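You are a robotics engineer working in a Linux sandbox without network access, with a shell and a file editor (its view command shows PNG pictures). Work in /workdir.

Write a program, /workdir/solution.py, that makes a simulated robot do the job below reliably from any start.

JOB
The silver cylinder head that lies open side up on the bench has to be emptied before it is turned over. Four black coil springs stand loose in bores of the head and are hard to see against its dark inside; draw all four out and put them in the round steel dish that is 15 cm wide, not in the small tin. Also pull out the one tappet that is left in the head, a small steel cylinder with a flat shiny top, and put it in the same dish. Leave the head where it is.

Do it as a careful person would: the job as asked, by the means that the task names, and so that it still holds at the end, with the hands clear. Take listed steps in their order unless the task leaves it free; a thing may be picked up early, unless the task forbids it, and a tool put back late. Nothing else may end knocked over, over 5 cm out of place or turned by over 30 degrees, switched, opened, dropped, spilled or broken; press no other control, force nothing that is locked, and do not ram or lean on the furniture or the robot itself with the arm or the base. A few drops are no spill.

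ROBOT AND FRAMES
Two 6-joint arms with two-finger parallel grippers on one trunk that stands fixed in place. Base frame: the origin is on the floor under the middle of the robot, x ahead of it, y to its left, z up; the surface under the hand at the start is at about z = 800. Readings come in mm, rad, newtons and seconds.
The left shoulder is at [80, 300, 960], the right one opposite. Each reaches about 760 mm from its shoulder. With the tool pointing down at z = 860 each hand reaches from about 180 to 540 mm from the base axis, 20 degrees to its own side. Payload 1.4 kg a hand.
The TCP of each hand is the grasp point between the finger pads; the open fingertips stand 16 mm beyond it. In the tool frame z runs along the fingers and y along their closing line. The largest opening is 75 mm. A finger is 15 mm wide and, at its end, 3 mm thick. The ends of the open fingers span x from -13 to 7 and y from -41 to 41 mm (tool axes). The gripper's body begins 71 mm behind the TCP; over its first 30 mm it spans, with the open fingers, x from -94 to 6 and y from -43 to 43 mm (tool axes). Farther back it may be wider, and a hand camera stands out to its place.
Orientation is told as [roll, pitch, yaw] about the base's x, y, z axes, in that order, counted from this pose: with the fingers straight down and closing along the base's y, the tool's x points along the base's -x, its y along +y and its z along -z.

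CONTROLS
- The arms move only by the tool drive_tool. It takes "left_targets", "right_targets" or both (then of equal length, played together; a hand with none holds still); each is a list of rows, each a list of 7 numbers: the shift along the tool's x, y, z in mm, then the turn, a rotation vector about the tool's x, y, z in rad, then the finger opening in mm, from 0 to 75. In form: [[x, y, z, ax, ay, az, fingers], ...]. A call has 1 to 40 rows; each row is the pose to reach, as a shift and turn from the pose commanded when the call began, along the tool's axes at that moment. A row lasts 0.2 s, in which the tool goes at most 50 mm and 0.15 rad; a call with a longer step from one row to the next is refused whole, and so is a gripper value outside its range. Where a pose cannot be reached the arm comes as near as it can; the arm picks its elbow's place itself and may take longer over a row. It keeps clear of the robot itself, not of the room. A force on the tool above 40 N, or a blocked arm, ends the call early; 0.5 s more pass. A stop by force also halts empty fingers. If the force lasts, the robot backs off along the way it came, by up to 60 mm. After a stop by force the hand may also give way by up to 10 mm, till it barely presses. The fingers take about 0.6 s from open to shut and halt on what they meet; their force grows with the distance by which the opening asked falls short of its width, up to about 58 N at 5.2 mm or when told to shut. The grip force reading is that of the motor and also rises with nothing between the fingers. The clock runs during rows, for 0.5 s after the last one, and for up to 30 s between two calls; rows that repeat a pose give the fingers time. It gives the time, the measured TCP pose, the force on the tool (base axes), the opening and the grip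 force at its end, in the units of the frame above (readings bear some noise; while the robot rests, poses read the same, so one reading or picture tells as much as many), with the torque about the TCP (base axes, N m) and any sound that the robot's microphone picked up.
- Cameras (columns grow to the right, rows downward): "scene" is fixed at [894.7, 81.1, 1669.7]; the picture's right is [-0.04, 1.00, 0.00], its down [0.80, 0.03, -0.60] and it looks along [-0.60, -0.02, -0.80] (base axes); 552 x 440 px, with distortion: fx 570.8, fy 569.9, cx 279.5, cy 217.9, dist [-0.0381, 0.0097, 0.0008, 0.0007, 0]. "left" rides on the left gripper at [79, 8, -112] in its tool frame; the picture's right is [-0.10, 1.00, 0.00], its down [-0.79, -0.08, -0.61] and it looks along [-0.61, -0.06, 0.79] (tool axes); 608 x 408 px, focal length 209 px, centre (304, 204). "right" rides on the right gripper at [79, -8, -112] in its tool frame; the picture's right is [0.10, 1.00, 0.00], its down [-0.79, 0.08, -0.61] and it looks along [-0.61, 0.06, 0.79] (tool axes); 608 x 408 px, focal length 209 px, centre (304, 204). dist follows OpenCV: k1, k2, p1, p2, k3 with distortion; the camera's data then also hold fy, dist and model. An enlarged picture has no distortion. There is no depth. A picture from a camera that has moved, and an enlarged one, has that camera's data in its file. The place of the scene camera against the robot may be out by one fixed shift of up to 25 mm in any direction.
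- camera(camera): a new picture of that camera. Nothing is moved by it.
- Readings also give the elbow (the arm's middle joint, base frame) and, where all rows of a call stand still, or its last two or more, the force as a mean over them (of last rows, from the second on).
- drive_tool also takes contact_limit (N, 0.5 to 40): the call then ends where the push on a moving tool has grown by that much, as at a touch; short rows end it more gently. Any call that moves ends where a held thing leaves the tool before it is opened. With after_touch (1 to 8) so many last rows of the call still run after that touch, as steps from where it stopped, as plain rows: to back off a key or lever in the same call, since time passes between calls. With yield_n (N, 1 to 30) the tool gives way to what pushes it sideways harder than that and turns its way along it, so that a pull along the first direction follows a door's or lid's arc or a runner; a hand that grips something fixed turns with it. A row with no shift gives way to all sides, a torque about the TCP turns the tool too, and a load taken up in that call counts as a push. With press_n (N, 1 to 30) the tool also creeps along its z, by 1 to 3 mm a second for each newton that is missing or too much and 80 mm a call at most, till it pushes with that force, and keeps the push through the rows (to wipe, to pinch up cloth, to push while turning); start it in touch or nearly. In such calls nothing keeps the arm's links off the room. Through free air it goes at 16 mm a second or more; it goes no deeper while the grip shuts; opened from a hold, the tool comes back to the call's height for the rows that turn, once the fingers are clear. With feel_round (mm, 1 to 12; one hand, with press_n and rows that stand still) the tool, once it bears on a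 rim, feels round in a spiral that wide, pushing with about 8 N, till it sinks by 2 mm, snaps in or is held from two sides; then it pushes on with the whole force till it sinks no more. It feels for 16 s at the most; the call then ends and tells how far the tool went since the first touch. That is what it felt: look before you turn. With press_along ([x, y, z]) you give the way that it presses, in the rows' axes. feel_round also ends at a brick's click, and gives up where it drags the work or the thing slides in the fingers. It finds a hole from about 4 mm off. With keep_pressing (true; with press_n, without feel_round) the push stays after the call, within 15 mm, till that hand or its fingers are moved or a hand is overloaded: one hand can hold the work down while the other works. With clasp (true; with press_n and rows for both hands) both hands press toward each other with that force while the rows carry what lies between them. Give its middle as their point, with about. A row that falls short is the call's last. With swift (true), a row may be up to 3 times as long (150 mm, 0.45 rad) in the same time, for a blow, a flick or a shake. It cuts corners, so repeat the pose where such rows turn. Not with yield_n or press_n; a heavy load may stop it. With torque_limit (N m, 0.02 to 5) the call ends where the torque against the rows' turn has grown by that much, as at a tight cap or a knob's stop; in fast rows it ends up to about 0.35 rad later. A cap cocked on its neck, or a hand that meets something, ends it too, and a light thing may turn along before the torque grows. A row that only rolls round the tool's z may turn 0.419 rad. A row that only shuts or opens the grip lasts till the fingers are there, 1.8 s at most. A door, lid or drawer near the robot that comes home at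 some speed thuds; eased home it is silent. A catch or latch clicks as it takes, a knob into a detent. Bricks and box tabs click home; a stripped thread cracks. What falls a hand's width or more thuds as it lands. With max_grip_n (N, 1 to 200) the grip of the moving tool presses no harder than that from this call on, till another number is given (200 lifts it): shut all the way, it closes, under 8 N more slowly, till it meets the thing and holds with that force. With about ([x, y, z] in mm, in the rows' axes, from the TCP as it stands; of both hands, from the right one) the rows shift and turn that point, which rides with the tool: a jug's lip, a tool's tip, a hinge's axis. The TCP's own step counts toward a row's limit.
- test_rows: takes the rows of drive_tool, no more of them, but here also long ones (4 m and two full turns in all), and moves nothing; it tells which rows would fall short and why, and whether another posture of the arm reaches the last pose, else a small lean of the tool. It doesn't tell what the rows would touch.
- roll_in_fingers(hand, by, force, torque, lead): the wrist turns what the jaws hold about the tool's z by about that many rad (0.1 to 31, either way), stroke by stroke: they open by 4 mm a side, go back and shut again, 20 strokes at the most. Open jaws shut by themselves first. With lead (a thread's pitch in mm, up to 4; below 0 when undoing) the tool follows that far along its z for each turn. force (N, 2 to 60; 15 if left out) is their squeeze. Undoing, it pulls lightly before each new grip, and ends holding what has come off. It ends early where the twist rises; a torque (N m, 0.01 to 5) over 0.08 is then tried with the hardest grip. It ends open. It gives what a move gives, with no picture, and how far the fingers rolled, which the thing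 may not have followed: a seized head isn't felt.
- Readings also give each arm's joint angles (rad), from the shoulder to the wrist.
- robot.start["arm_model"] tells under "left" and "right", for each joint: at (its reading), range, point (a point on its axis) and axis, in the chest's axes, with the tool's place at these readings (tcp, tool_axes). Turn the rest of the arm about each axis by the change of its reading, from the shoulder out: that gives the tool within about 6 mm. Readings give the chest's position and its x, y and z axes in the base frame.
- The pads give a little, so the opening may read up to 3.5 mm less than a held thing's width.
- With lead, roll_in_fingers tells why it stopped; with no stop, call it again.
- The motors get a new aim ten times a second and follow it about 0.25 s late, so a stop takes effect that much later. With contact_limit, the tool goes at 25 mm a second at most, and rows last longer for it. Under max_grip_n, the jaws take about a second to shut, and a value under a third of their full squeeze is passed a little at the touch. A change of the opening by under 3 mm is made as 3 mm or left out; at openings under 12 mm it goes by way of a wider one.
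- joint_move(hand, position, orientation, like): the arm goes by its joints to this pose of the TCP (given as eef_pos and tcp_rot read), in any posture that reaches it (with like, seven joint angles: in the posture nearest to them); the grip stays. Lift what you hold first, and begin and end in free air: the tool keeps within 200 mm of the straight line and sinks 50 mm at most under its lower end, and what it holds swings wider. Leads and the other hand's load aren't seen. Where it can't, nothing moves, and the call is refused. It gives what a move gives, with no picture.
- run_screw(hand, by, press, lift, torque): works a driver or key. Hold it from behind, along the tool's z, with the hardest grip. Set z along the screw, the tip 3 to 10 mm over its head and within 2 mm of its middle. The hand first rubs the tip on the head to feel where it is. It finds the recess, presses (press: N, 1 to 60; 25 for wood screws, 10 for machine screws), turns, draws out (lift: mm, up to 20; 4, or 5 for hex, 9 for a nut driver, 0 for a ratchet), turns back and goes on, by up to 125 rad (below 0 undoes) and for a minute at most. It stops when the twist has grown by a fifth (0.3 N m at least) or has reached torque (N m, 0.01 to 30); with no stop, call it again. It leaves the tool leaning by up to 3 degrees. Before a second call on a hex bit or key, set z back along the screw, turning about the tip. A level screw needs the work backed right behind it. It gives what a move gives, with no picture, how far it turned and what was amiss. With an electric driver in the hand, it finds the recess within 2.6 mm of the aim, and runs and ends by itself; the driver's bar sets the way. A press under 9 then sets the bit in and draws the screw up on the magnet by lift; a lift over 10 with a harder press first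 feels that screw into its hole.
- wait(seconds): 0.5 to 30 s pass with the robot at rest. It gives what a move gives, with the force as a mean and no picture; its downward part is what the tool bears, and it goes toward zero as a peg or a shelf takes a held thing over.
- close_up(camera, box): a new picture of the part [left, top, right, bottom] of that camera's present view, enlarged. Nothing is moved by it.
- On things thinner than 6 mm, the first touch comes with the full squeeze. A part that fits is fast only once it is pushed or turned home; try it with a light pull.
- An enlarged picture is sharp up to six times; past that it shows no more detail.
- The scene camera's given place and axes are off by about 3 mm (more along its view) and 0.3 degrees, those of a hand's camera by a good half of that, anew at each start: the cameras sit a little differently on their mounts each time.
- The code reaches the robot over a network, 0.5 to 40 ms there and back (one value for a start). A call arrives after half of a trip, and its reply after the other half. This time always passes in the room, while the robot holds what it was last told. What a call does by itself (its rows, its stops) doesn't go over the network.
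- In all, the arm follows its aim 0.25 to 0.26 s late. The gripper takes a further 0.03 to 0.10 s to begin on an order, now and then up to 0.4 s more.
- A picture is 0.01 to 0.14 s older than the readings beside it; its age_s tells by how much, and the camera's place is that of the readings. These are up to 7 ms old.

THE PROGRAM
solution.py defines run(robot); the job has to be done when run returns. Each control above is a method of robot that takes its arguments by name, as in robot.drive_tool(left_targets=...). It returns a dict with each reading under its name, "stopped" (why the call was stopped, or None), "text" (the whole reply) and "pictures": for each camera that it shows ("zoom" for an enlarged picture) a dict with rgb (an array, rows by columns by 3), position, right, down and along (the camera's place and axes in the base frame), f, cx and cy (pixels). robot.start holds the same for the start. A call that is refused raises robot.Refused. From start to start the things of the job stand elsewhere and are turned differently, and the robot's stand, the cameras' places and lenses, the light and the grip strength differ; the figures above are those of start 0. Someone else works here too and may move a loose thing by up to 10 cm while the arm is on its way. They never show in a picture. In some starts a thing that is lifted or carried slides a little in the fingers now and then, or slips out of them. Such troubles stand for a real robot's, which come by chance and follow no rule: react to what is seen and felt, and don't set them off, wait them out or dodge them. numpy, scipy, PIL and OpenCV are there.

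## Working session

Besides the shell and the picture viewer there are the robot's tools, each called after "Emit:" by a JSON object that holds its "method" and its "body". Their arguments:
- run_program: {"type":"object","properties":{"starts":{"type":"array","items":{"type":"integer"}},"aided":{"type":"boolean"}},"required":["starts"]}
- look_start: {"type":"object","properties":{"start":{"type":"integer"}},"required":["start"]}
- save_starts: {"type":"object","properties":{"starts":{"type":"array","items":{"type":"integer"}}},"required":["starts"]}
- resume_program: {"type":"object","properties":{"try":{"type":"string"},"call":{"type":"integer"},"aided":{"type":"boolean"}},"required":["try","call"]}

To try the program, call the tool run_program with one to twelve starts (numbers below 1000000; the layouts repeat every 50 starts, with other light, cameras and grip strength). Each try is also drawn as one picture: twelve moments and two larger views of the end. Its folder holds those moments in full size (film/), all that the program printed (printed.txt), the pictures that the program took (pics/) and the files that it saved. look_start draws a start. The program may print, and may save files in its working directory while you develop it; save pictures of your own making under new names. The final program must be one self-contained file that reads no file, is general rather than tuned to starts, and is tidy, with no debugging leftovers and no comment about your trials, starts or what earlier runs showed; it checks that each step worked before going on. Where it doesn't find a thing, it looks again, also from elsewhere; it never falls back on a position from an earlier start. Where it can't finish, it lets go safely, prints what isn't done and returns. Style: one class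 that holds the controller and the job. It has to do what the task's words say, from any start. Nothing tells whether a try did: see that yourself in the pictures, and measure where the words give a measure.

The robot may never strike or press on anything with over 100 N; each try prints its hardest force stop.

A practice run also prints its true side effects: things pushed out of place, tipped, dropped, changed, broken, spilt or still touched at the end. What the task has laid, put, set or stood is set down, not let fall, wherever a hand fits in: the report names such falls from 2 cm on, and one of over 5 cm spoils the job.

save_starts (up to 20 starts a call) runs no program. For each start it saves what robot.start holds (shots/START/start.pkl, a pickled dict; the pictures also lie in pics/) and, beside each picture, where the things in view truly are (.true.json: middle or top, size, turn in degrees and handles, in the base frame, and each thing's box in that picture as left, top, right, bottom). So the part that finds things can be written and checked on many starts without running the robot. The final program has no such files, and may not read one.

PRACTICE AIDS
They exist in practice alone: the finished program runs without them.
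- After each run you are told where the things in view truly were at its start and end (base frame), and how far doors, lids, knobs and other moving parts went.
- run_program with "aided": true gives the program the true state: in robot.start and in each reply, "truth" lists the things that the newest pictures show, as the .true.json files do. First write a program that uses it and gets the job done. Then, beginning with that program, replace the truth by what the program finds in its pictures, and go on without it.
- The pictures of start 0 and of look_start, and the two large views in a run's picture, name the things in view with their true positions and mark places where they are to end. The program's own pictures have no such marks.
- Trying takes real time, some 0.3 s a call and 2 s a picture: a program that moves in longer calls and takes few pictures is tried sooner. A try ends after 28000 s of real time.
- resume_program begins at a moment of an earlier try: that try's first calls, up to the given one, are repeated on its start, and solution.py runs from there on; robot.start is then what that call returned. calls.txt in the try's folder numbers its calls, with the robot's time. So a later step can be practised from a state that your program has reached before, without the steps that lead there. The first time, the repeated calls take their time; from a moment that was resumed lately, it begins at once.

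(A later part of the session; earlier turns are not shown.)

```bash
cd /workdir && sed -n 1,420p dev/core.py
```

```text
"""Empties the cylinder head: four springs and a tappet go from their bores into the steel dish.

The hand cameras are fitted to the edges of the head and of the dish, which corrects the arms' readings.
Lengths are in mm and angles in rad."""
from itertools import product
from types import SimpleNamespace

import cv2
import numpy as np
from scipy.optimize import least_squares
from scipy.spatial.distance import cdist
from scipy.spatial.transform import Rotation

UP = np.array([0., 0., 1.])
TOOL_DOWN = np.diag([-1., 1., -1.])
JOINTS = [0, 1, 3, 4, 5, 6]
# How far each joint may be from its reading, as a standard deviation.
JOINT_DOUBT = np.radians([0.7, 0.7, 1., 5., 3., 3.])
BENCH_Z = 800.
PLAN_STEP = 3.
PLAN = np.stack(np.meshgrid(np.arange(250, 950, PLAN_STEP), np.arange(-650, 650, PLAN_STEP), [0.], indexing="ij"),
                -1)[:, :, 0]

# The head's own frame: z = 0 is its gasket face, y runs along the first row of bores.
GASKET_Z = BENCH_Z + 130.
SADDLES = (-175.1, -87.55, 0., 87.55, 177.1)
ROWS = (0., 97.6)
SCALLOP = ((-33.2, 6), (-33.2, 21), (-37.8, 38), (-37.8, 49.5), (-33.2, 66), (-33.2, 81.5))
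BORES = [np.array([x, y + d, 0.]) for x in ROWS for y in SADDLES[:4] for d in (26.3, 61.3)]
BORE_TOP, BORE_FLOOR = -22., -35.
# draw: how far from its end the right hand's pads hold a part; take: how far the left fingers reach over it.
SPRING = SimpleNamespace(name="spring", count=4, radius=11.4, length=43., draw=7., take=21., opening=31.)
TAPPET = SimpleNamespace(name="tappet", count=1, radius=13.9, length=24., draw=2., take=15., opening=34.)
COIL_PITCH = 6.4
# In tool axes: the lowest corner of the fingers, and the place on the pads that a part's axis is to cross.
FINGERTIP, PAD = np.array([6.5, 0., 16.]), np.array([1., 0., 11.5])

DISH_RADIUS, DISH_FLOOR_RADIUS, DISH_RIM_Z, DISH_DEPTH = 74., 62., BENCH_Z + 42., 28.5
# Where the parts are stood in the dish, in their order: away from the shoulder and across.
SPOTS = ((30., -21.), (30., 21.), (-3., -37.), (-3., 36.), (-23., 0.))

# Parts pass from hand to hand end to end, with the fingers crossed and the left camera facing the ceiling.
MEETING = np.array([490., 15., 1180.])
PASS_WAY = np.array([np.cos(1.7), np.sin(1.7), 0.])
LEFT_LEAN = np.cos(0.85) * np.cross(PASS_WAY, UP) + np.sin(0.85) * UP
RIGHT_LEAN = np.cross(PASS_WAY, LEFT_LEAN)
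TAKE_TILT = 0.7
PASS_BOX = (179, 53, 429, 221)
# How far the part is taken to have swivelled in the right fingers, offer by offer.
SWIVELS = (0., 0.6, -0.6, 0.)

REST = {"left": np.array([430., 260., 1100.]), "right": np.array([430., -260., 1100.])}
MOST_GRASPS, MOST_SETBACKS = 6, 14


def unit(v):
    return v / (np.linalg.norm(v, axis=-1, keepdims=True) + 1e-12)


def turn(vector):
    return cv2.Rodrigues(np.asarray(vector, float))[0]


def turn_vector(matrix):
    return Rotation.from_matrix(matrix).as_rotvec()


def eased(count):
    shares = np.arange(1, count + 1) / count
    return shares - 0.3 * np.sin(2 * np.pi * shares) / (2 * np.pi)


def heading(azimuth):
    return np.stack([np.cos(azimuth), np.sin(azimuth), 0 * azimuth], -1)


def attitude(azimuth, tilt):
    """Tool axes with a level closing line and the fingers leaning out from straight down."""
    return turn(azimuth * UP) @ turn([0., -tilt, 0.]) @ TOOL_DOWN


def holding(way, lean, tilt):
    """Tool axes that point a part along way, if it was gripped with that tilt."""
    return np.column_stack([-lean, np.cross(lean, way), way]) @ turn([0., -tilt, 0.])


def giving_tilt(tilt):
    """A part's tilt in the right fingers, as far as the arm can make up for it; below 0 with the hand rolled over."""
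    return np.clip(tilt, 0.3, 1.4) if tilt > -0.1 else np.clip(tilt, -0.8, -0.3)


# ---------------------------------------------------------------- pictures

def make_view(picture):
    axes = np.array([picture["right"], picture["down"], picture["along"]]).T
    rgb = np.asarray(picture["rgb"])
    grey = cv2.GaussianBlur(rgb.astype(np.float32).mean(2), (0, 0), 0.5)
    free = np.zeros(grey.shape, np.uint8)
    free[2:-2, 2:-2] = 1
    return SimpleNamespace(rgb=rgb, grey=grey, free=free, f=picture["f"],
                           centre=np.array([picture["cx"], picture["cy"]]) - 0.5,
                           size=np.array(grey.shape[::-1]),
                           position=np.array(picture["position"], float),
                           axes=Rotation.from_matrix(axes).as_matrix())


def pitched(view, pitch):
    """The view as it would be if the camera looked higher by pitch than it is thought to."""
    axes = turn(pitch * unit(np.cross(view.axes[:, 2], UP))) @ view.axes
    return SimpleNamespace(**{**vars(view), "axes": axes})


def pixels(view, in_camera):
    return in_camera[..., :2] / np.maximum(in_camera[..., 2:], 1.) * view.f + view.centre


def project(view, points):
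    return pixels(view, (points - view.position) @ view.axes)


def sample(image, at, border=0.):
    flat = np.ascontiguousarray(at.reshape(-1, at.shape[-2], 2), np.float32)
    values = cv2.remap(image, flat, None, cv2.INTER_LINEAR, borderValue=border)
    return values.reshape(at.shape[:-1] + image.shape[2:])


def hand_hulls(opening):
    """Corner points of the two fingers and of the gripper's body, in tool axes."""
    finger = np.array([[6.5, 0, 16], [-6, 0, 16], [6.5, 3, 16], [-6, 3, 16], [6.5, 0, -60],
                       [6.5, 25, -55], [-70, 25, -55], [-70, 0, -60]]) + [0, opening / 2, 0]
    body = np.array([[x, y, z] for x in (-94, 8) for y in (-62, 62) for z in (-56, -80)], float)
    return finger, finger * [1, -1, 1], body


def hide_hand(view, position, axes, opening, margin=0.04):
    for hull in hand_hulls(opening):
        at = np.clip(project(view, position + hull @ axes.T), -5000, 5000)
        outline = cv2.convexHull(at.astype(np.int32))
        cv2.fillConvexPoly(view.free, outline, 0)
        cv2.polylines(view.free, [outline], True, 0, max(1, int(view.f * margin)))


def find_edges(view, at, normal, reach, signed):
    """Offset and strength of the best edge along each normal; signed: bright to dark only."""
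    steps = np.arange(-reach - 1, reach + 1.01, 0.25)
    line = at[:, None] + normal[:, None] * steps[:, None]
    if signed:
        profile = sample(view.grey, line)
        step = profile[:, :-8] - profile[:, 8:]
    else:
        profile = sample(view.rgb, line).astype(np.float32)
        step = np.abs(profile[:, :-8] - profile[:, 8:]).mean(2)
    steps, row = steps[4:-4], np.arange(len(at))
    best = np.clip(np.argmax(step * (1 - 0.4 * (steps / reach) ** 2), 1), 1, len(steps) - 2)
    for _ in range(2):
        climb = 1 * (step[row, best + 1] > step[row, best]) - (step[row, best - 1] > step[row, best])
        best = np.clip(best + climb, 1, len(steps) - 2)
    before, peak, after = (step[row, best + k] for k in (-1, 0, 1))
    shift = np.clip((before - after) / np.minimum(2 * (before - 2 * peak + after), -1e-3), -1, 1)
    return steps[best] + 0.25 * shift, peak


def fit_outline(view, outline, guess, spread, reaches, signed=True, contrast=50.):
    """Fit the parameters of outline(x) -> (points, tangents, outward) in camera axes to edges.

    Returns the parameters, the summed weight of the edges that agree, and their share."""
    x, spread, bloom = np.array(guess, float), np.array(spread, float), 0.
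    for reach in reaches:
        points, tangent, outward = outline(x)
        at = pixels(view, points)
        normal = unit((pixels(view, points + 0.5 * tangent) - at)[:, ::-1] * [1, -1])
        across = ((pixels(view, points + outward) - at) * normal).sum(1)
        normal *= np.sign(across)[:, None]
        seen = (points[:, 2] > 30) & (sample(view.free, at[None])[0] > 0)
        if seen.sum() < 12:
            return x, 0., 0.
        at, normal = at[seen], normal[seen]
        offset, strength = find_edges(view, at, normal, reach, signed)
        worth = np.clip(strength / contrast - 0.3, 0, 1)
        worth *= np.clip(2.3 * np.abs(across[seen]), 0.2, 1)
        slopes = [((pixels(view, outline(x + d)[0][seen]) - at) * normal).sum(1) * 100
                  for d in np.diag(spread / 100)]
        slopes = np.column_stack(slopes + [np.full(len(at), 0.3 * signed)])
        pull = np.r_[(x - guess) / spread, 0.]
        change = np.r_[np.zeros(len(x)), bloom]
        for _ in range(5):
            weight = worth / (1 + ((offset - slopes @ change) / (0.35 * reach)) ** 2) ** 2
            weighted = slopes.T * weight
            change = np.linalg.solve(weighted @ slopes + np.eye(len(pull)), weighted @ offset - pull)
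        x, bloom = x + change[:-1] * spread, change[-1]
    return x, weight.sum(), weight.mean()


def seen_from(view, axes, origin):
    return view.axes.T @ axes, view.axes.T @ (origin - view.position)


def fit_pose(view, edges, axes, origin, spread, reaches, **options):
    """Refine a thing's pose in camera axes by its edges; spread: turns of the camera, shifts of the thing."""
    points, tangent, outward = (part @ axes.T for part in edges)

    def outline(x):
        turned = turn(x[:3]).T
        return (points + origin + axes @ x[3:]) @ turned, tangent @ turned, outward @ turned

    x, support, share = fit_outline(view, outline, np.zeros(6), spread, reaches, **options)
    return SimpleNamespace(axes=turn(x[:3]) @ axes, origin=turn(x[:3]) @ (origin + axes @ x[3:]),
                           support=support, share=share)


def best_fit(fits):
    return max(fits, key=lambda fit: fit.support)


def from_above(view, image, height, border):
    """The image spread out over the plan of the bench, as if all of it lay at one height."""
    return sample(image, project(view, PLAN + height * UP), border)


# ---------------------------------------------------------------- the head

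def head_edges():
    """Points on the edges of the bright gasket face and saddles, with the way to the dark side."""
    edges = []

    def line(start, end, dark, spacing):
        start, end = np.array(start, float), np.array(end, float)
        count = max(1, int(np.linalg.norm(end - start) / spacing))
        edges.extend((start + (end - start) * (k + 0.5) / count, dark) for k in range(count))

    def hole(x, y):
        for angle in np.arange(8) * np.pi / 4:
            out = np.array([np.cos(angle), np.sin(angle)])
            edges.append(([x, y] + 3.1 * out, -out))

    for y in SADDLES:
        for row in ROWS:
            for side in (-1, 1):
                hole(row + side * 18.85, y)
                line((row + side * 24.5, y - 6), (row + side * 24.5, y + 6), (side, 0), 3)
                for face in (-1, 1):
                    line((row + side * 14, y + face * 6.8), (row + side * 24, y + face * 6.8), (0, face), 3)
    for y in SADDLES[1:4] + (187.1,):
        hole(-42, y)
        hole(149.4, y)
    for y in SADDLES[:4]:
        for (x0, y0), (x1, y1) in zip(SCALLOP, SCALLOP[1:]):
            line((x0, y + y0), (x1, y + y1), unit(np.array([y1 - y0, x0 - x1])), 6)
        line((141.65, y + 6), (141.65, y + 81), (-1, 0), 7)
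    line((-25, 189.2), (135, 189.2), (0, -1), 7)
    line((20, -184.9), (78, -184.9), (0, 1), 7)
    points, dark = (np.pad(np.array(column, float), ((0, 0), (0, 1))) for column in zip(*edges))
    return points, np.cross(UP, dark), dark


def head_patches():
    """Points of the head's top that are bright (weight above 0) or dark (below 0)."""
    rim = [(x, y) for x in (-38.5, 146) for y in np.arange(-180, 190, 9)]
    rim += [(x, y) for y in (-190, 194) for x in np.arange(-30, 141, 9)]
    posts = [(row + x, y + d) for y in SADDLES for row in ROWS for x in (-22, -15, 15, 22) for d in (-4, 4)]
    dark = [(x, y + d) for y in SADDLES[:4] for d in np.arange(18, 72, 10.5)
            for x in (-25, -12, 22, 35, 48, 61, 74, 122, 132)]
    dark += [(x, y) for y in SADDLES for x in (36, 48, 60)]
    weights = np.repeat([1., 1.2, -1.], [len(rim), len(posts), len(dark)])
    return np.pad(np.array(rim + posts + dark, float), ((0, 0), (0, 1))), weights


def head_posts():
    """Upright posts (x, y, top, radius) that stand for the head's rim, saddles, plug tubes and bores."""
    rim = [(x, y, 0, 6.5) for y in np.arange(-190, 196, 4)
           for x in (np.interp(y % SADDLES[3], *np.transpose(SCALLOP)[::-1]) - 6.5, 148.2)]
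    rim += [(x, y, 0, 6.5) for y in (-191.4, 195.7) for x in np.arange(-38, 148, 4)]
    saddles = [(row + x, y + d, -np.sqrt(max(12.5 ** 2 - (abs(x) + 3) ** 2, 0)), 3)
               for row in ROWS for y in SADDLES for x in np.linspace(-21.5, 21.5, 15) for d in (-3.8, 3.8)]
    tubes = [(48.4, y, 0, 14.7) for y in (-131, -43.7, 43.7, 131)] + [(x, y, BORE_TOP - 2, 17) for x, y, _ in BORES]
    return np.array(rim + saddles + tubes)


HEAD_EDGES, HEAD_PATCHES, HEAD_POSTS = head_edges(), head_patches(), head_posts()


def whiteness(view):
    least = view.rgb.min(2).astype(np.float32)
    white = np.clip((least - 45) / max(0.7 * np.percentile(least, 98) - 45, 20), 0, 1).astype(np.float32)
    white[view.free == 0] = 0.3
    return white


def head_guesses(view, axes, origin, spread):
    """The most head-like poses (in camera axes) round a prior one, by a narrowing random search."""
    points, weights = HEAD_PATCHES
    in_camera = points @ axes.T + origin
    at = pixels(view, in_camera)
    near = (in_camera[:, 2] > 30) & (at > -40).all(1) & (at < view.size + 40).all(1)
    points, weights = points[near].astype(np.float32), weights[near]
    if min((weights > 0).sum(), (weights < 0).sum()) < 20:
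        return []
    weights = weights / np.where(weights > 0, weights[weights > 0].sum(), -weights[weights < 0].sum())
    white, random = whiteness(view), np.random.default_rng(0)
    changes = random.normal(size=(6000, 6)) * spread
    for blur, scatter, keep in ((4, .35, 150), (2.5, .2, 100), (1.5, .1, 60), (1, .05, 40), (1, 0, 8)):
        turns = Rotation.from_rotvec(changes[:, :3]).as_matrix()
        all_axes = turns @ axes
        origins = np.einsum("nij,nj->ni", turns, origin + changes[:, 3:] @ axes.T)
        at = pixels(view, points @ all_axes.transpose(0, 2, 1).astype(np.float32)
                    + origins[:, None].astype(np.float32))
        score = sample(cv2.GaussianBlur(white, (0, 0), blur), at, 0.3) @ weights
        best = np.argsort(0.002 * ((changes / spread) ** 2).sum(1) - score)[:keep]
        children = np.repeat(changes[best], 3000 // keep, 0)
        changes = np.vstack([changes[best], children + random.normal(size=children.shape) * spread * scatter])
    return list(zip(all_axes[best], origins[best]))


def locate_head(view, axes, origin, slack):
    """The head's pose in camera axes, if it is within about slack of a pose in the base frame."""
    prior, spread = seen_from(view, axes, origin), [0.1] * 3 + [15] * 3
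    guesses = [prior] + head_guesses(view, *prior, np.repeat([slack / 200, slack], 3))
    best = best_fit(fit_pose(view, HEAD_EDGES, *guess, spread, (7, 5, 3.5, 2.5, 2, 2)) for guess in guesses)
    return fit_pose(view, HEAD_EDGES, best.axes, best.origin, spread, (2.5, 2, 2, 1.5, 1.5))


def head_places(views):
    """The likeliest pairs of a view and a pose of the head anywhere on the bench."""
    points, weights = HEAD_PATCHES
    places = []
    for view in views:
        white = cv2.GaussianBlur(from_above(view, whiteness(view), GASKET_Z, 0.3) - 0.3, (0, 0), 1.5)
        for yaw in np.arange(72) * np.pi / 36:
            axes, kernel = turn(yaw * UP), np.zeros((181, 181), np.float32)
            cells = 90 + np.round(points @ axes.T / PLAN_STEP).astype(int)
            np.add.at(kernel, (cells[:, 0], cells[:, 1]), weights)
            score = cv2.filter2D(white, -1, kernel, borderType=cv2.BORDER_CONSTANT)
            places.append((score.max(), view, axes, PLAN.reshape(-1, 3)[score.argmax()] + GASKET_Z * UP))
    return [place[1:] for place in sorted(places, key=lambda place: -place[0])[:14]]


def bore_looks(view, axes, origin, bore):
    """How grey a bore's mouth is and how bright the place of a tappet's top, against the gasket face."""
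    def colours(points):
        return sample(view.rgb.astype(np.float32), project(view, origin + points[None] @ axes.T), (np.nan,) * 3)[0]

    points, weights = HEAD_PATCHES
    face = np.nanmedian(colours(points[weights > 0]), 0)
    rings = [radius * heading(np.arange(2 * radius) * np.pi / radius) + bore for radius in (3, 6, 9, 12)]
    mouth = colours(np.vstack(rings) + BORE_TOP * UP) / face
    top = colours(np.vstack(rings[:3]) + (BORE_FLOOR + TAPPET.length) * UP) / face
    return np.percentile(mouth @ [-1, 0, 2], 70), np.percentile(top[:, 0], 25)


def seat(part, bore):
    return bore + (BORE_FLOOR + part.length / 2) * UP


def stance(part, middle, axis=UP, spare=0.):
    """How a part stands or lies, the posts that stand for it, and the opening that fits round it."""
    side = unit(np.cross(axis, [0.6, 0.8, 0.01]))
    ring = (part.radius - 3) * heading(np.arange(16) * np.pi / 8) @ [side, np.cross(axis, side), axis]
    skin = np.vstack([middle + ring + height * axis for height in np.linspace(-0.5, 0.5, 8) * part.length])
    return SimpleNamespace(part=part, middle=middle, axis=axis, opening=part.opening + spare,
                           posts=np.column_stack([skin + 3 * np.hypot(*axis[:2]) * UP, np.full(len(skin), 3)]))


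def coil_map(view):
    """For each pixel: the slope of brightness with its angle doubled, the fine stripes, and if it is bare metal."""
    grey = cv2.GaussianBlur(np.log(view.grey + 15), (0, 0), 0.8)
    metal = cv2.dilate(view.grey, np.ones((3, 3))) > 0.6 * np.percentile(view.grey, 90)
    down, right = np.gradient(grey) * ~metal
    doubled = (right + 1j * down) ** 2 / (right ** 2 + down ** 2 + 0.04 ** 2)
    stripes = np.clip(grey - cv2.GaussianBlur(grey, (0, 0), 6), -0.3, 0.3) * ~metal
    return cv2.GaussianBlur(np.dstack([doubled.real, doubled.imag, stripes, metal]).astype(np.float32), (0, 0), 1.5)


def coil_scores(view, coils, middles, axes):
    """How well the picture shows wire on the near side and near end of springs with these middles and axes."""
    height, angle = np.array([(height, angle) for height in range(-20, 21, 2) for angle in np.linspace(-3, 3, 19)
                              if abs(angle) < 1.4 or height > 13]).T
    sight = view.position - middles
    axes = axes * np.sign((axes * sight).sum(1, keepdims=True))
    side = unit(np.cross(axes, sight))
    frames = (np.stack([np.cross(side, axes), side, axes, -sight], 1) @ view.axes).astype(np.float32)
    wires = (np.column_stack([10.5 * heading(angle + step)[:, :2], height + step, np.ones_like(angle)])
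             for step in (0, 0.05))
    at, onward = (pixels(view, wire.astype(np.float32) @ frames) for wire in wires)
    seen = sample(coils, at)
    slope, wire = seen[..., 0] + 1j * seen[..., 1], unit(onward - at) @ [1, -1j]
    wave = np.exp(1j * (2 * np.pi * height / COIL_PITCH - angle))
    return (2 * np.abs((seen[..., 2] * wave).mean(1))
            - ((slope * wire ** 2).real + 0.65 * np.abs(slope) + 0.45 * seen[..., 3]).mean(1))


def locate_spring(views, near, others):
    """Middle, axis and score of a spring that lies anyhow near a place, most likely leaning on a bore's lip."""
    random, maps = np.random.default_rng(0), [coil_map(view) for view in views]
    centre, spread = near - 7 * UP, np.array([18., 16., 8.])
    guesses = np.hstack([centre + random.normal(size=(5000, 3)) * spread, random.normal(size=(5000, 3))])
    for scatter, keep in ((3.5, 300), (2.5, 150), (1.5, 60), (1, 30), (0.5, 10), (0, 1)):
        middles, axes = guesses[:, :3], unit(guesses[:, 3:] * np.sign(guesses[:, 5:]))
        score = np.mean([coil_scores(*pair, middles, axes) for pair in zip(views, maps)], 0)
        off_lip = cdist(middles - 8.5 * unit(axes * [1, 1, 0]) + SPRING.radius * UP, BORES).min(1)
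        doubt = 0.01 * (((middles - centre) / spread) ** 2).sum(1) - 0.035 * np.exp(-(off_lip / 3.5) ** 2)
        doubt += sum(0.03 * np.maximum(24 - np.linalg.norm((middles - other)[:, :2], axis=1), 0) for other in others)
        best = np.argsort(doubt - score)[:keep]
        children = np.repeat(np.hstack([middles, axes])[best], 1500 // keep, 0)
        guesses = children + random.normal(size=children.shape) * scatter * np.repeat([1, 0.05], 3)
    return middles[best[0]], axes[best[0]], score[best[0]]


# ---------------------------------------------------------------- the dish

def clear_of_rim(floor, camera, margin):
    """Which points of the floor show to a camera; both are given from the rim's middle."""
    sight = floor + (camera - floor) * DISH_DEPTH / (camera[2] + DISH_DEPTH)
    return np.linalg.norm(sight, axis=-1) < DISH_RADIUS - margin


def dish_edges(camera):
    """The rim, and as much of the floor's edge as shows from a camera at this offset from the rim's middle."""
    out = heading(np.arange(90) * np.pi / 45)
    floor = DISH_FLOOR_RADIUS * out - DISH_DEPTH * UP
    shown = clear_of_rim(floor, camera, 2)
```

```bash
cd /workdir && sed -n 420,820p dev/core.py
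```

```text
    shown = clear_of_rim(floor, camera, 2)
    outward = np.vstack([out, out[shown]])
    return np.vstack([DISH_RADIUS * out, floor[shown]]), np.cross(UP, outward), outward


def locate_dish(view, middle):
    """The dish's pose in camera axes, if its rim's middle is near a point in the base frame."""
    axes, origin = seen_from(view, np.eye(3), middle)
    for slack in (8, 5):
        reaches = np.geomspace(max(slack * view.f / np.linalg.norm(origin), 3), 2, 6)
        fit = fit_pose(view, dish_edges(-origin @ axes), axes, origin, [0.04] * 3 + [15, 15, 3], reaches,
                       signed=False, contrast=20.)
        axes, origin = fit.axes, fit.origin
    return fit


def dish_places(view):
    """The likeliest places for the rim's middle anywhere on the bench."""
    grey = np.where(view.free > 0, np.log(view.grey + 20), np.nan).astype(np.float32)
    along_x, along_y = np.gradient(from_above(view, grey, DISH_RIM_Z, np.nan))
    slope = np.nan_to_num(along_x + 1j * along_y)
    doubled = slope ** 2 / (np.abs(slope) ** 2 + 0.06 ** 2)
    offset = PLAN_STEP * (np.arange(-30, 31)[:, None] + 1j * np.arange(-30, 31))
    ring = np.exp(2j * np.angle(offset) - ((np.abs(offset) - DISH_RADIUS + 3) / 8) ** 2)
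    score = sum(cv2.filter2D(part(doubled), -1, part(ring), borderType=cv2.BORDER_CONSTANT)
                for part in (np.real, np.imag))
    peaks = np.flatnonzero(score == cv2.dilate(score, np.ones((9, 9))))
    return PLAN.reshape(-1, 3)[peaks[np.argsort(-score.flat[peaks])[:5]]] + DISH_RIM_Z * UP


def covered_area(view, dish):
    """How many square mm of the dish's smooth floor are hidden by things with sharp detail."""
    plan = np.stack(np.meshgrid(*[np.arange(-60, 60, 0.5)] * 2, [-DISH_DEPTH]), -1)[:, :, 0]
    floor = np.log(sample(view.grey, project(view, dish + plan)) + 20)
    sharp = np.abs(cv2.GaussianBlur(floor, (0, 0), 1) - cv2.GaussianBlur(floor, (0, 0), 3)) > 0.05
    sharp &= clear_of_rim(plan, view.position - dish, 7)
    sharp &= np.linalg.norm(plan[..., :2], axis=2) < DISH_FLOOR_RADIUS - 7
    filled = cv2.morphologyEx(sharp.astype(np.uint8), cv2.MORPH_CLOSE, np.ones((13, 13)))
    return cv2.morphologyEx(filled, cv2.MORPH_OPEN, np.ones((7, 7))).sum() / 4


# ---------------------------------------------------------------- the fingers and what they hold

def finger_points(opening):
    """Points on both faces of both fingers, in tool axes."""
    z = np.arange(16, -31, -2.)
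    back = np.interp(z, [-30, -18, -6, 6, 14, 16], [-45.5, -35.8, -26.2, -15.9, -6.5, -4.5])
    thickness = np.interp(z, [-28, -20, -8, 4, 16], [14.8, 11.5, 7, 5, 3])
    return np.vstack([np.column_stack([x, side * (opening / 2 + face), z])
                      for x in np.linspace(back, 6.5, 6) for side in (-1, 1) for face in (0 * z, thickness)])


def clearance(points, posts):
    """How far the points stay from the posts when they are lowered to their places."""
    gaps = cdist(points[:, :2], posts[:, :2]) - posts[:, 3]
    return np.maximum(gaps, points[:, 2:] - posts[:, 2]).min(initial=np.inf)


def finger_outline(opening):
    """The outline of the fingers' ends as their own camera sees it, with the way into the fingers."""
    outer = np.array([[6.5, 3.0, 15], [6.5, 3.9, 10], [6.5, 5.0, 4], [6.5, 6.0, -2], [6.5, 7.0, -8],
                      [6.5, 8.9, -14], [6.5, 11.5, -20], [6.5, 14.8, -28]])
    end = np.array([[6.5, 0.4, 16], [6.5, 2.2, 16]])
    tip = np.array([[5.5, -0.1, 16], [-3.5, -0.1, 16]])
    inner = np.array([[-6.5, 0, 14], [-15.9, 0.3, 6], [-26.2, 0.8, -6], [-35.8, 1.3, -18], [-45.5, 1.8, -30]])
    parts = []
    for corners, inward, count in ((outer, (0, -1, 0), 4), (end, (0, 0, -1), 3),
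                                   (tip, (0, 1, 0), 6), (inner, (0, 1, 0), 6)):
        for a, b in zip(corners, corners[1:]):
            parts += [(a + (b - a) * (k + 0.5) / count + [0, opening / 2, 0], unit(b - a), inward)
                      for k in range(count)]
    one = np.array(parts, float)
    return np.vstack([one, one * [1, -1, 1]]).transpose(1, 0, 2)


def rays(view, at):
    return np.concatenate([(at - view.centre) / view.f, np.ones_like(at[..., :1])], -1) @ view.axes.T


def change_between(view, empty):
    """How much each pixel differs from the empty view, allowing for exposure and for a drift of the camera."""
    now, before = (np.log(cv2.GaussianBlur(v.rgb.astype(np.float32), (0, 0), 1.) + 20) for v in (view, empty))
    now -= np.median(now - before, axis=(0, 1))
    room = view.position + 1200 * rays(view, np.stack(np.meshgrid(*map(np.arange, view.size)), -1).astype(float))
    drifted, near = sample(before, np.clip(project(empty, room), 0, empty.size - 1)), np.ones((5, 5))
    return np.min([np.maximum(now - cv2.dilate(image, near), cv2.erode(image, near) - now).max(2)
                   for image in (before, drifted)], 0)


def narrowest(points):
    """The least width of nearly upright points, their middle and lower end, and the ways across and along them."""
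    hull = cv2.convexHull(points.astype(np.float32))[:, 0]
    angles = np.arange(-0.6, 0.61, 0.01)
    across = np.column_stack([np.cos(angles), -np.sin(angles)])
    across = across[np.argmin(np.ptp(hull @ across.T, axis=0))]
    along = np.array([-across[1], across[0]])
    width = np.ptp(hull @ across)
    return width, (hull @ across).min() + width / 2, (hull @ along).min(), across, along


def find_part_end(view, empty, part, end, axis):
    """The middle of the free end of a part that has come into the empty view near end, held from the left."""
    foot = end + axis * ((view.position - end) @ axis)
    distance, ahead = np.linalg.norm(foot - view.position), unit(foot - view.position)
    side = np.cross(axis, ahead)
    grid = np.stack(np.meshgrid(np.arange(-62, 62, 0.2), np.arange(-45, 55, 0.2) + (end - foot) @ axis), -1)
    change = sample(change_between(view, empty), project(view, foot + grid @ [side, axis]))
    mask = change > np.maximum(0.14, 0.35 * cv2.dilate(change, np.ones((9, 9))))
    mask = cv2.morphologyEx(mask.astype(np.uint8), cv2.MORPH_OPEN, np.ones((6, 6)))
    count, labels, stats, _ = cv2.connectedComponentsWithStats(cv2.dilate(mask, np.ones((15, 15))))
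    if count < 2:
        return None
    points = grid[(labels == 1 + np.argmax(stats[1:, cv2.CC_STAT_AREA])) & (mask > 0)]
    corner = points[np.argmin(points @ [0.7, 1])]
    points = points[points[:, 0] < corner[0] + 2 * part.radius + 12]
    heights = points[:, 1] - points[:, 1].min()
    ends = [narrowest(points[heights < min(length, 0.62 * part.length)]) for length in (27, 21, 16, 11)]
    width, middle, tip, across, along = next(end for end in ends if end[0] < 1.15 * ends[-1][0])
    scale = np.hypot(2 * part.radius / width, part.radius / distance)
    tip *= scale + np.sign(tip) * part.radius / distance
    if not 0.75 < scale < 1.33:
        return None
    return view.position + ahead * distance * scale + (across * middle * scale + along * tip) @ [side, axis]


class HeadEmptier:
    """The right hand draws the parts out of the head; the left takes them over and stands them in the dish."""

    def __init__(self, robot):
        self.robot = robot
        self.state = robot.start
        self.arms = {hand: self.make_arm(hand) for hand in ("left", "right")}
        self.head_axes = self.head_origin = self.dish = None
        self.in_bores = [None] * len(BORES)
        self.grasps = [[] for _ in BORES]
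        self.emptied = set()
        self.hands_offset = np.zeros(3)
        self.due = [SPRING] * SPRING.count + [TAPPET] * TAPPET.count
        self.sent, self.stood, self.covered = None, 0, 0.
        self.setbacks = 0

    # ------------------------------------------------------------ kinematics

    def make_arm(self, hand):
        model, chest = self.state["arm_model"][hand], np.array(self.state["chest position"])
        return SimpleNamespace(
            at=np.array(model["at"])[JOINTS], limits=np.array(model["range"])[JOINTS],
            points=np.array(model["point"])[JOINTS] + chest, axes=unit(np.array(model["axis"])[JOINTS]),
            tcp=np.array(model["tcp"]) + chest,
            tool=Rotation.from_matrix(np.array(model["tool_axes"]).T).as_matrix(),
            command=self.reading(hand), opening=75., load=None, camera=None,
            sightings=[], offsets=np.zeros(6), shift=np.zeros(3), twist=np.eye(3))

    def forward(self, hand, angles):
        arm = self.arms[hand]
        rotation, offset, axes, points = np.eye(3), np.zeros(3), [], []
        for axis, point, angle in zip(arm.axes, arm.points, angles - arm.at):
            axes.append(rotation @ axis)
            points.append(rotation @ point + offset)
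            joint = turn(axis * angle)
            offset = offset + rotation @ (point - joint @ point)
            rotation = rotation @ joint
        tcp = rotation @ arm.tcp + offset
        return tcp, rotation @ arm.tool, np.vstack([np.cross(axes, tcp - points).T, np.transpose(axes)])

    def inverse(self, hand, position, axes, offsets=0.):
        """Joint angles for a pose and their least room to a limit; the room is below 0 if there are none."""
        arm, scale = self.arms[hand], np.repeat([1., 200.], 3)
        low, high = arm.limits.T
        low = np.maximum(low, [-9, -9, 0.5, -9, -9, -9])
        angles = np.array([self.bearing(hand, position), 0.8, 1.6, 0., 1.57, 0.])
        for _ in range(50):
            tcp, tool, slopes = self.forward(hand, angles + offsets)
            error = np.r_[position - tcp, turn_vector(axes @ tool.T)] * scale
            if np.linalg.norm(error) < 0.1:
                return angles, min((angles - low).min(), (high - angles).min())
            slopes = slopes * scale[:, None]
            step = np.linalg.solve(slopes.T @ slopes + 25 * np.eye(6), slopes.T @ error)
            angles = np.clip(angles + step * min(1, 0.4 / np.abs(step).max()), low - 0.2, high + 0.2)
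        return angles, -1.

    def bearing(self, hand, point):
        offset = point - self.arms[hand].points[0]
        return np.arctan2(offset[1], offset[0])

    def posture(self, hand, position, axes):
        """The joint readings at which the tool truly has a pose, and their least room to a limit."""
        arm = self.arms[hand]
        return self.inverse(hand, position - arm.shift, arm.twist.T @ axes, arm.offsets)

    def reaches(self, hand, axes, *positions):
        return all(self.posture(hand, position, axes)[1] > 0.15 for position in positions)

    def within_reach(self, hand, position, axes):
        """The position, drawn back toward the shoulder as far as it takes to reach it."""
        nearer = (position - back * heading(self.bearing(hand, position)) for back in range(0, 120, 4))
        return next((place for place in nearer if self.reaches(hand, axes, place)), position)

    # ------------------------------------------------------------ motion

    def reading(self, hand):
        axes = Rotation.from_euler("xyz", self.state[hand + "_tcp_rot"]).as_matrix() @ TOOL_DOWN
        return np.array(self.state[hand + "_eef_pos"], float), axes

    def angles(self, hand):
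        return np.array(self.state[hand + "_joint angles"])[JOINTS]

    def pose(self, hand):
        """Where the tool truly is: the reading, corrected by what its camera has seen."""
        arm, (position, axes) = self.arms[hand], self.reading(hand)
        told, true = (self.forward(hand, self.angles(hand) + offsets) for offsets in (0., arm.offsets))
        return position + true[0] - told[0] + arm.shift, arm.twist @ true[1] @ told[1].T @ axes

    def play(self, hand, path):
        """Command a list of poses, and make sure that nothing was hit or lost on the way."""
        arm = self.arms[hand]
        for first in range(0, len(path), 40):
            poses, (origin, frame) = path[first:first + 40], arm.command
            rows = [[*map(float, np.r_[(position - origin) @ frame, turn_vector(frame.T @ axes)]), arm.opening]
                    for position, axes in poses]
            self.state = self.robot.drive_tool(**{hand + "_targets": rows})
            cut_short = self.state["stopped"] or "out of reach" in self.state["text"]
            arm.command = self.reading(hand) if cut_short else poses[-1]
            self.check_loads()
            if self.state["stopped"]:
                raise RuntimeError(self.state["stopped"])
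            if cut_short:
                return

    def check_loads(self):
        for hand, arm in self.arms.items():
            if arm.load and self.state[hand + "_opening"] < arm.load.part.radius:
                part, arm.load = arm.load.part, None
                raise RuntimeError(f"a {part.name} slipped out of the {hand} hand")

    def travel(self, hand, position, axes):
        """Lead the tool to a pose by turning all joints evenly."""
        start, end = self.inverse(hand, *self.arms[hand].command)[0], self.posture(hand, position, axes)[0]
        count = 3 + int(max(np.abs(end - start).sum() / 0.16, np.abs(end - start).max() / 0.06))
        self.play(hand, [self.forward(hand, start + (end - start) * share)[:2] for share in eased(count)])

    def move(self, hand, position, axes, pace=12.):
        """Lead the tool along a straight line, by about pace mm a row."""
        origin, frame = self.arms[hand].command
        position, axes, _ = self.forward(hand, self.posture(hand, position, axes)[0])
        self.nudge(hand, position - origin, turn_vector(axes @ frame.T), pace)

    def nudge(self, hand, offset, swing=np.zeros(3), pace=12.):
        origin, frame = self.arms[hand].command
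        count = 1 + int(1.3 * max(np.linalg.norm(offset), 250 * np.linalg.norm(swing)) / pace)
        self.play(hand, [(origin + offset * share, turn(swing * share) @ frame) for share in eased(count)])

    def rise(self, hand, height):
        position, axes = self.pose(hand)
        self.nudge(hand, self.within_reach(hand, position + height * UP, axes) - position, pace=10.)

    def close_in(self, hand, miss, way, gap):
        """Step to gap short of the goal, but never back along way: the joints jump where they reverse."""
        self.nudge(hand, miss - way * min(gap, miss @ way), pace=7.)

    def fingertip(self, hand):
        position, axes = self.pose(hand)
        return position + axes @ FINGERTIP

    def set_fingers(self, hand, opening):
        arm = self.arms[hand]
        arm.opening = float(opening)
        self.play(hand, [arm.command] * 2)
        return self.state[hand + "_opening"]

    def grip(self, hand, part, spare=0.):
        """Shut the fingers; tells whether something as wide as the part is between them."""
        return -4.5 < self.set_fingers(hand, 0) - 2 * part.radius < 3 + spare

    def release(self, hand):
        arm = self.arms[hand]
        part, arm.load = arm.load.part, None
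        self.set_fingers(hand, 2 * part.radius + 12)

    # ------------------------------------------------------------ looking

    def settle(self):
        """Wait until the arms have come to rest, so that a picture and the readings agree."""
        for _ in range(5):
            before = {hand: self.angles(hand) for hand in self.arms}
            self.state = self.robot.wait(seconds=0.5)
            if all(np.abs(self.angles(hand) - before[hand]).max() < 0.004 for hand in before):
                break
        self.check_loads()

    def look(self, hand, box=None):
        self.settle()
        if box is None:
            view = make_view(self.robot.camera(camera=hand)["pictures"][hand])
        else:
            view = make_view(self.robot.close_up(camera=hand, box=[int(v) for v in box])["pictures"]["zoom"])
        arm, (position, axes) = self.arms[hand], self.reading(hand)
        view.in_tool = arm.camera or ((view.position - position) @ axes, axes.T @ view.axes)
        position, axes = self.pose(hand)
        view.position, view.axes = position + axes @ view.in_tool[0], axes @ view.in_tool[1]
        if arm.camera:
            hide_hand(view, position, axes, self.state[hand + "_opening"])
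        return view

    def calibrate_camera(self, hand):
        """Find where the camera sits on its mount, from the outline of the fingers against the room."""
        best, found = 0., None
        for tilt, azimuth in ((1.65, 0.3), (1.85, 0.), (1.4, 0.15)):
            self.travel(hand, REST[hand], attitude(azimuth, tilt))
            view = self.look(hand, (204, 140, 404, 274))
            points, tangent, inward = finger_outline(self.state[hand + "_opening"])
            place, axes = view.in_tool

            def outline(x):
                return (points - place - x) @ axes, tangent @ axes, inward @ axes

            offset, _, share = fit_outline(view, outline, np.zeros(3), [4.] * 3, (24, 16, 10, 6, 4, 3, 2.5))
            self.note("mount", hand, offset, share)
            if share >= best:
                best, found = share, (place + offset, axes)
            if share > 0.5:
                break
        self.arms[hand].camera = found

    def aim_camera(self, hand, target, height, swing=1.):
        """Bring the hand's camera to a height over target where the fingers do not hide it."""
        azimuth = swing * self.bearing(hand, target)
        for tilt in np.arange(0.3, 1.3, 0.05):
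            axes = attitude(azimuth, tilt)
            position = (target + height * (UP - np.tan(tilt + 0.24) * heading(azimuth))
                        - axes @ self.arms[hand].camera[0])
            if self.reaches(hand, axes, position):
                self.travel(hand, position, axes)
                return

    def look_closely(self, hand, points):
        """An enlarged picture that takes in the points, as far as the camera sees them."""
        place, axes = self.arms[hand].camera
        position, tool = self.pose(hand)
        lens = self.robot.start["pictures"][hand]
        size = np.array(np.shape(lens["rgb"])[1::-1])
        in_camera = ((points - position) @ tool - place) @ axes
        at = in_camera[:, :2] / np.maximum(in_camera[:, 2:], 1.) * lens["f"] + [lens["cx"], lens["cy"]]
        span = size * np.clip((np.ptp(at, axis=0) / size).max(), 0.2, 1)
        corner = np.clip((at.min(0) + at.max(0) - span) / 2, 0, size - span)
        return self.look(hand, np.r_[corner, corner + span])

    def fit_offsets(self, hand):
        """Joint offsets under which all that the hand has sighted is level and at its known height.

        The position is taken to read right in the posture in which the arm began."""
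        arm = self.arms[hand]

        def shift(offsets):
            return arm.tcp - self.forward(hand, arm.at + offsets)[0]

        def misfit(scaled):
            errors, lift = list(scaled), shift(scaled * JOINT_DOUBT)[2]
            for angles, up, origin, height in arm.sightings:
                position, axes, _ = self.forward(hand, angles + scaled * JOINT_DOUBT)
                errors += [*axes[:2] @ up / 0.01, (position[2] + lift + axes[2] @ origin - height) / 3]
            return errors

        arm.offsets = JOINT_DOUBT * least_squares(misfit, arm.offsets / JOINT_DOUBT, loss="soft_l1", f_scale=2).x
        arm.shift, arm.twist = shift(arm.offsets), np.eye(3)

    def anchor(self, hand, fit, height):
        """The pose of a level thing of known height; it corrects the readings of the hand that saw it."""
        arm, (place, camera) = self.arms[hand], self.arms[hand].camera
        up, origin = camera @ fit.axes[:, 2], place + camera @ fit.origin
        arm.sightings.append((self.angles(hand), up, origin, height))
        self.fit_offsets(hand)
        position, axes = self.pose(hand)
        arm.twist = turn(np.cross(axes @ up, UP))
        origin = position + arm.twist @ axes @ origin
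        lift = (height - origin[2]) * UP
        arm.shift = arm.shift + lift
        self.note("anchor", hand, fit.support, fit.share, origin, np.degrees(turn_vector(arm.twist)), np.degrees(arm.offsets))
        return arm.twist @ axes @ camera @ fit.axes, origin + lift

    def likely_views(self, hand):
        """A new picture under each pitch that the camera may have."""
        view, count = self.look(hand), 1 if self.arms[hand].sightings else 4
        return [pitched(view, 0.055 * step) for step in range(-count, count + 1)]

    def on_head(self, points):
        return self.head_origin + points @ self.head_axes.T

    def sight_head(self, slack, least_share):
        """Find the head within about slack of where it was last seen, or anywhere in the picture."""
        if slack:
            fit = locate_head(self.look("right"), self.head_axes, self.head_origin, slack)
        else:
            fit = best_fit(locate_head(*place, 10.) for place in head_places(self.likely_views("right")))
        if fit.support < 35 or fit.share < least_share:
            self.note("no head", fit.support, fit.share)
            return False
        self.head_axes, self.head_origin = self.anchor("right", fit, GASKET_Z)
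        return True

    def find_head(self):
```

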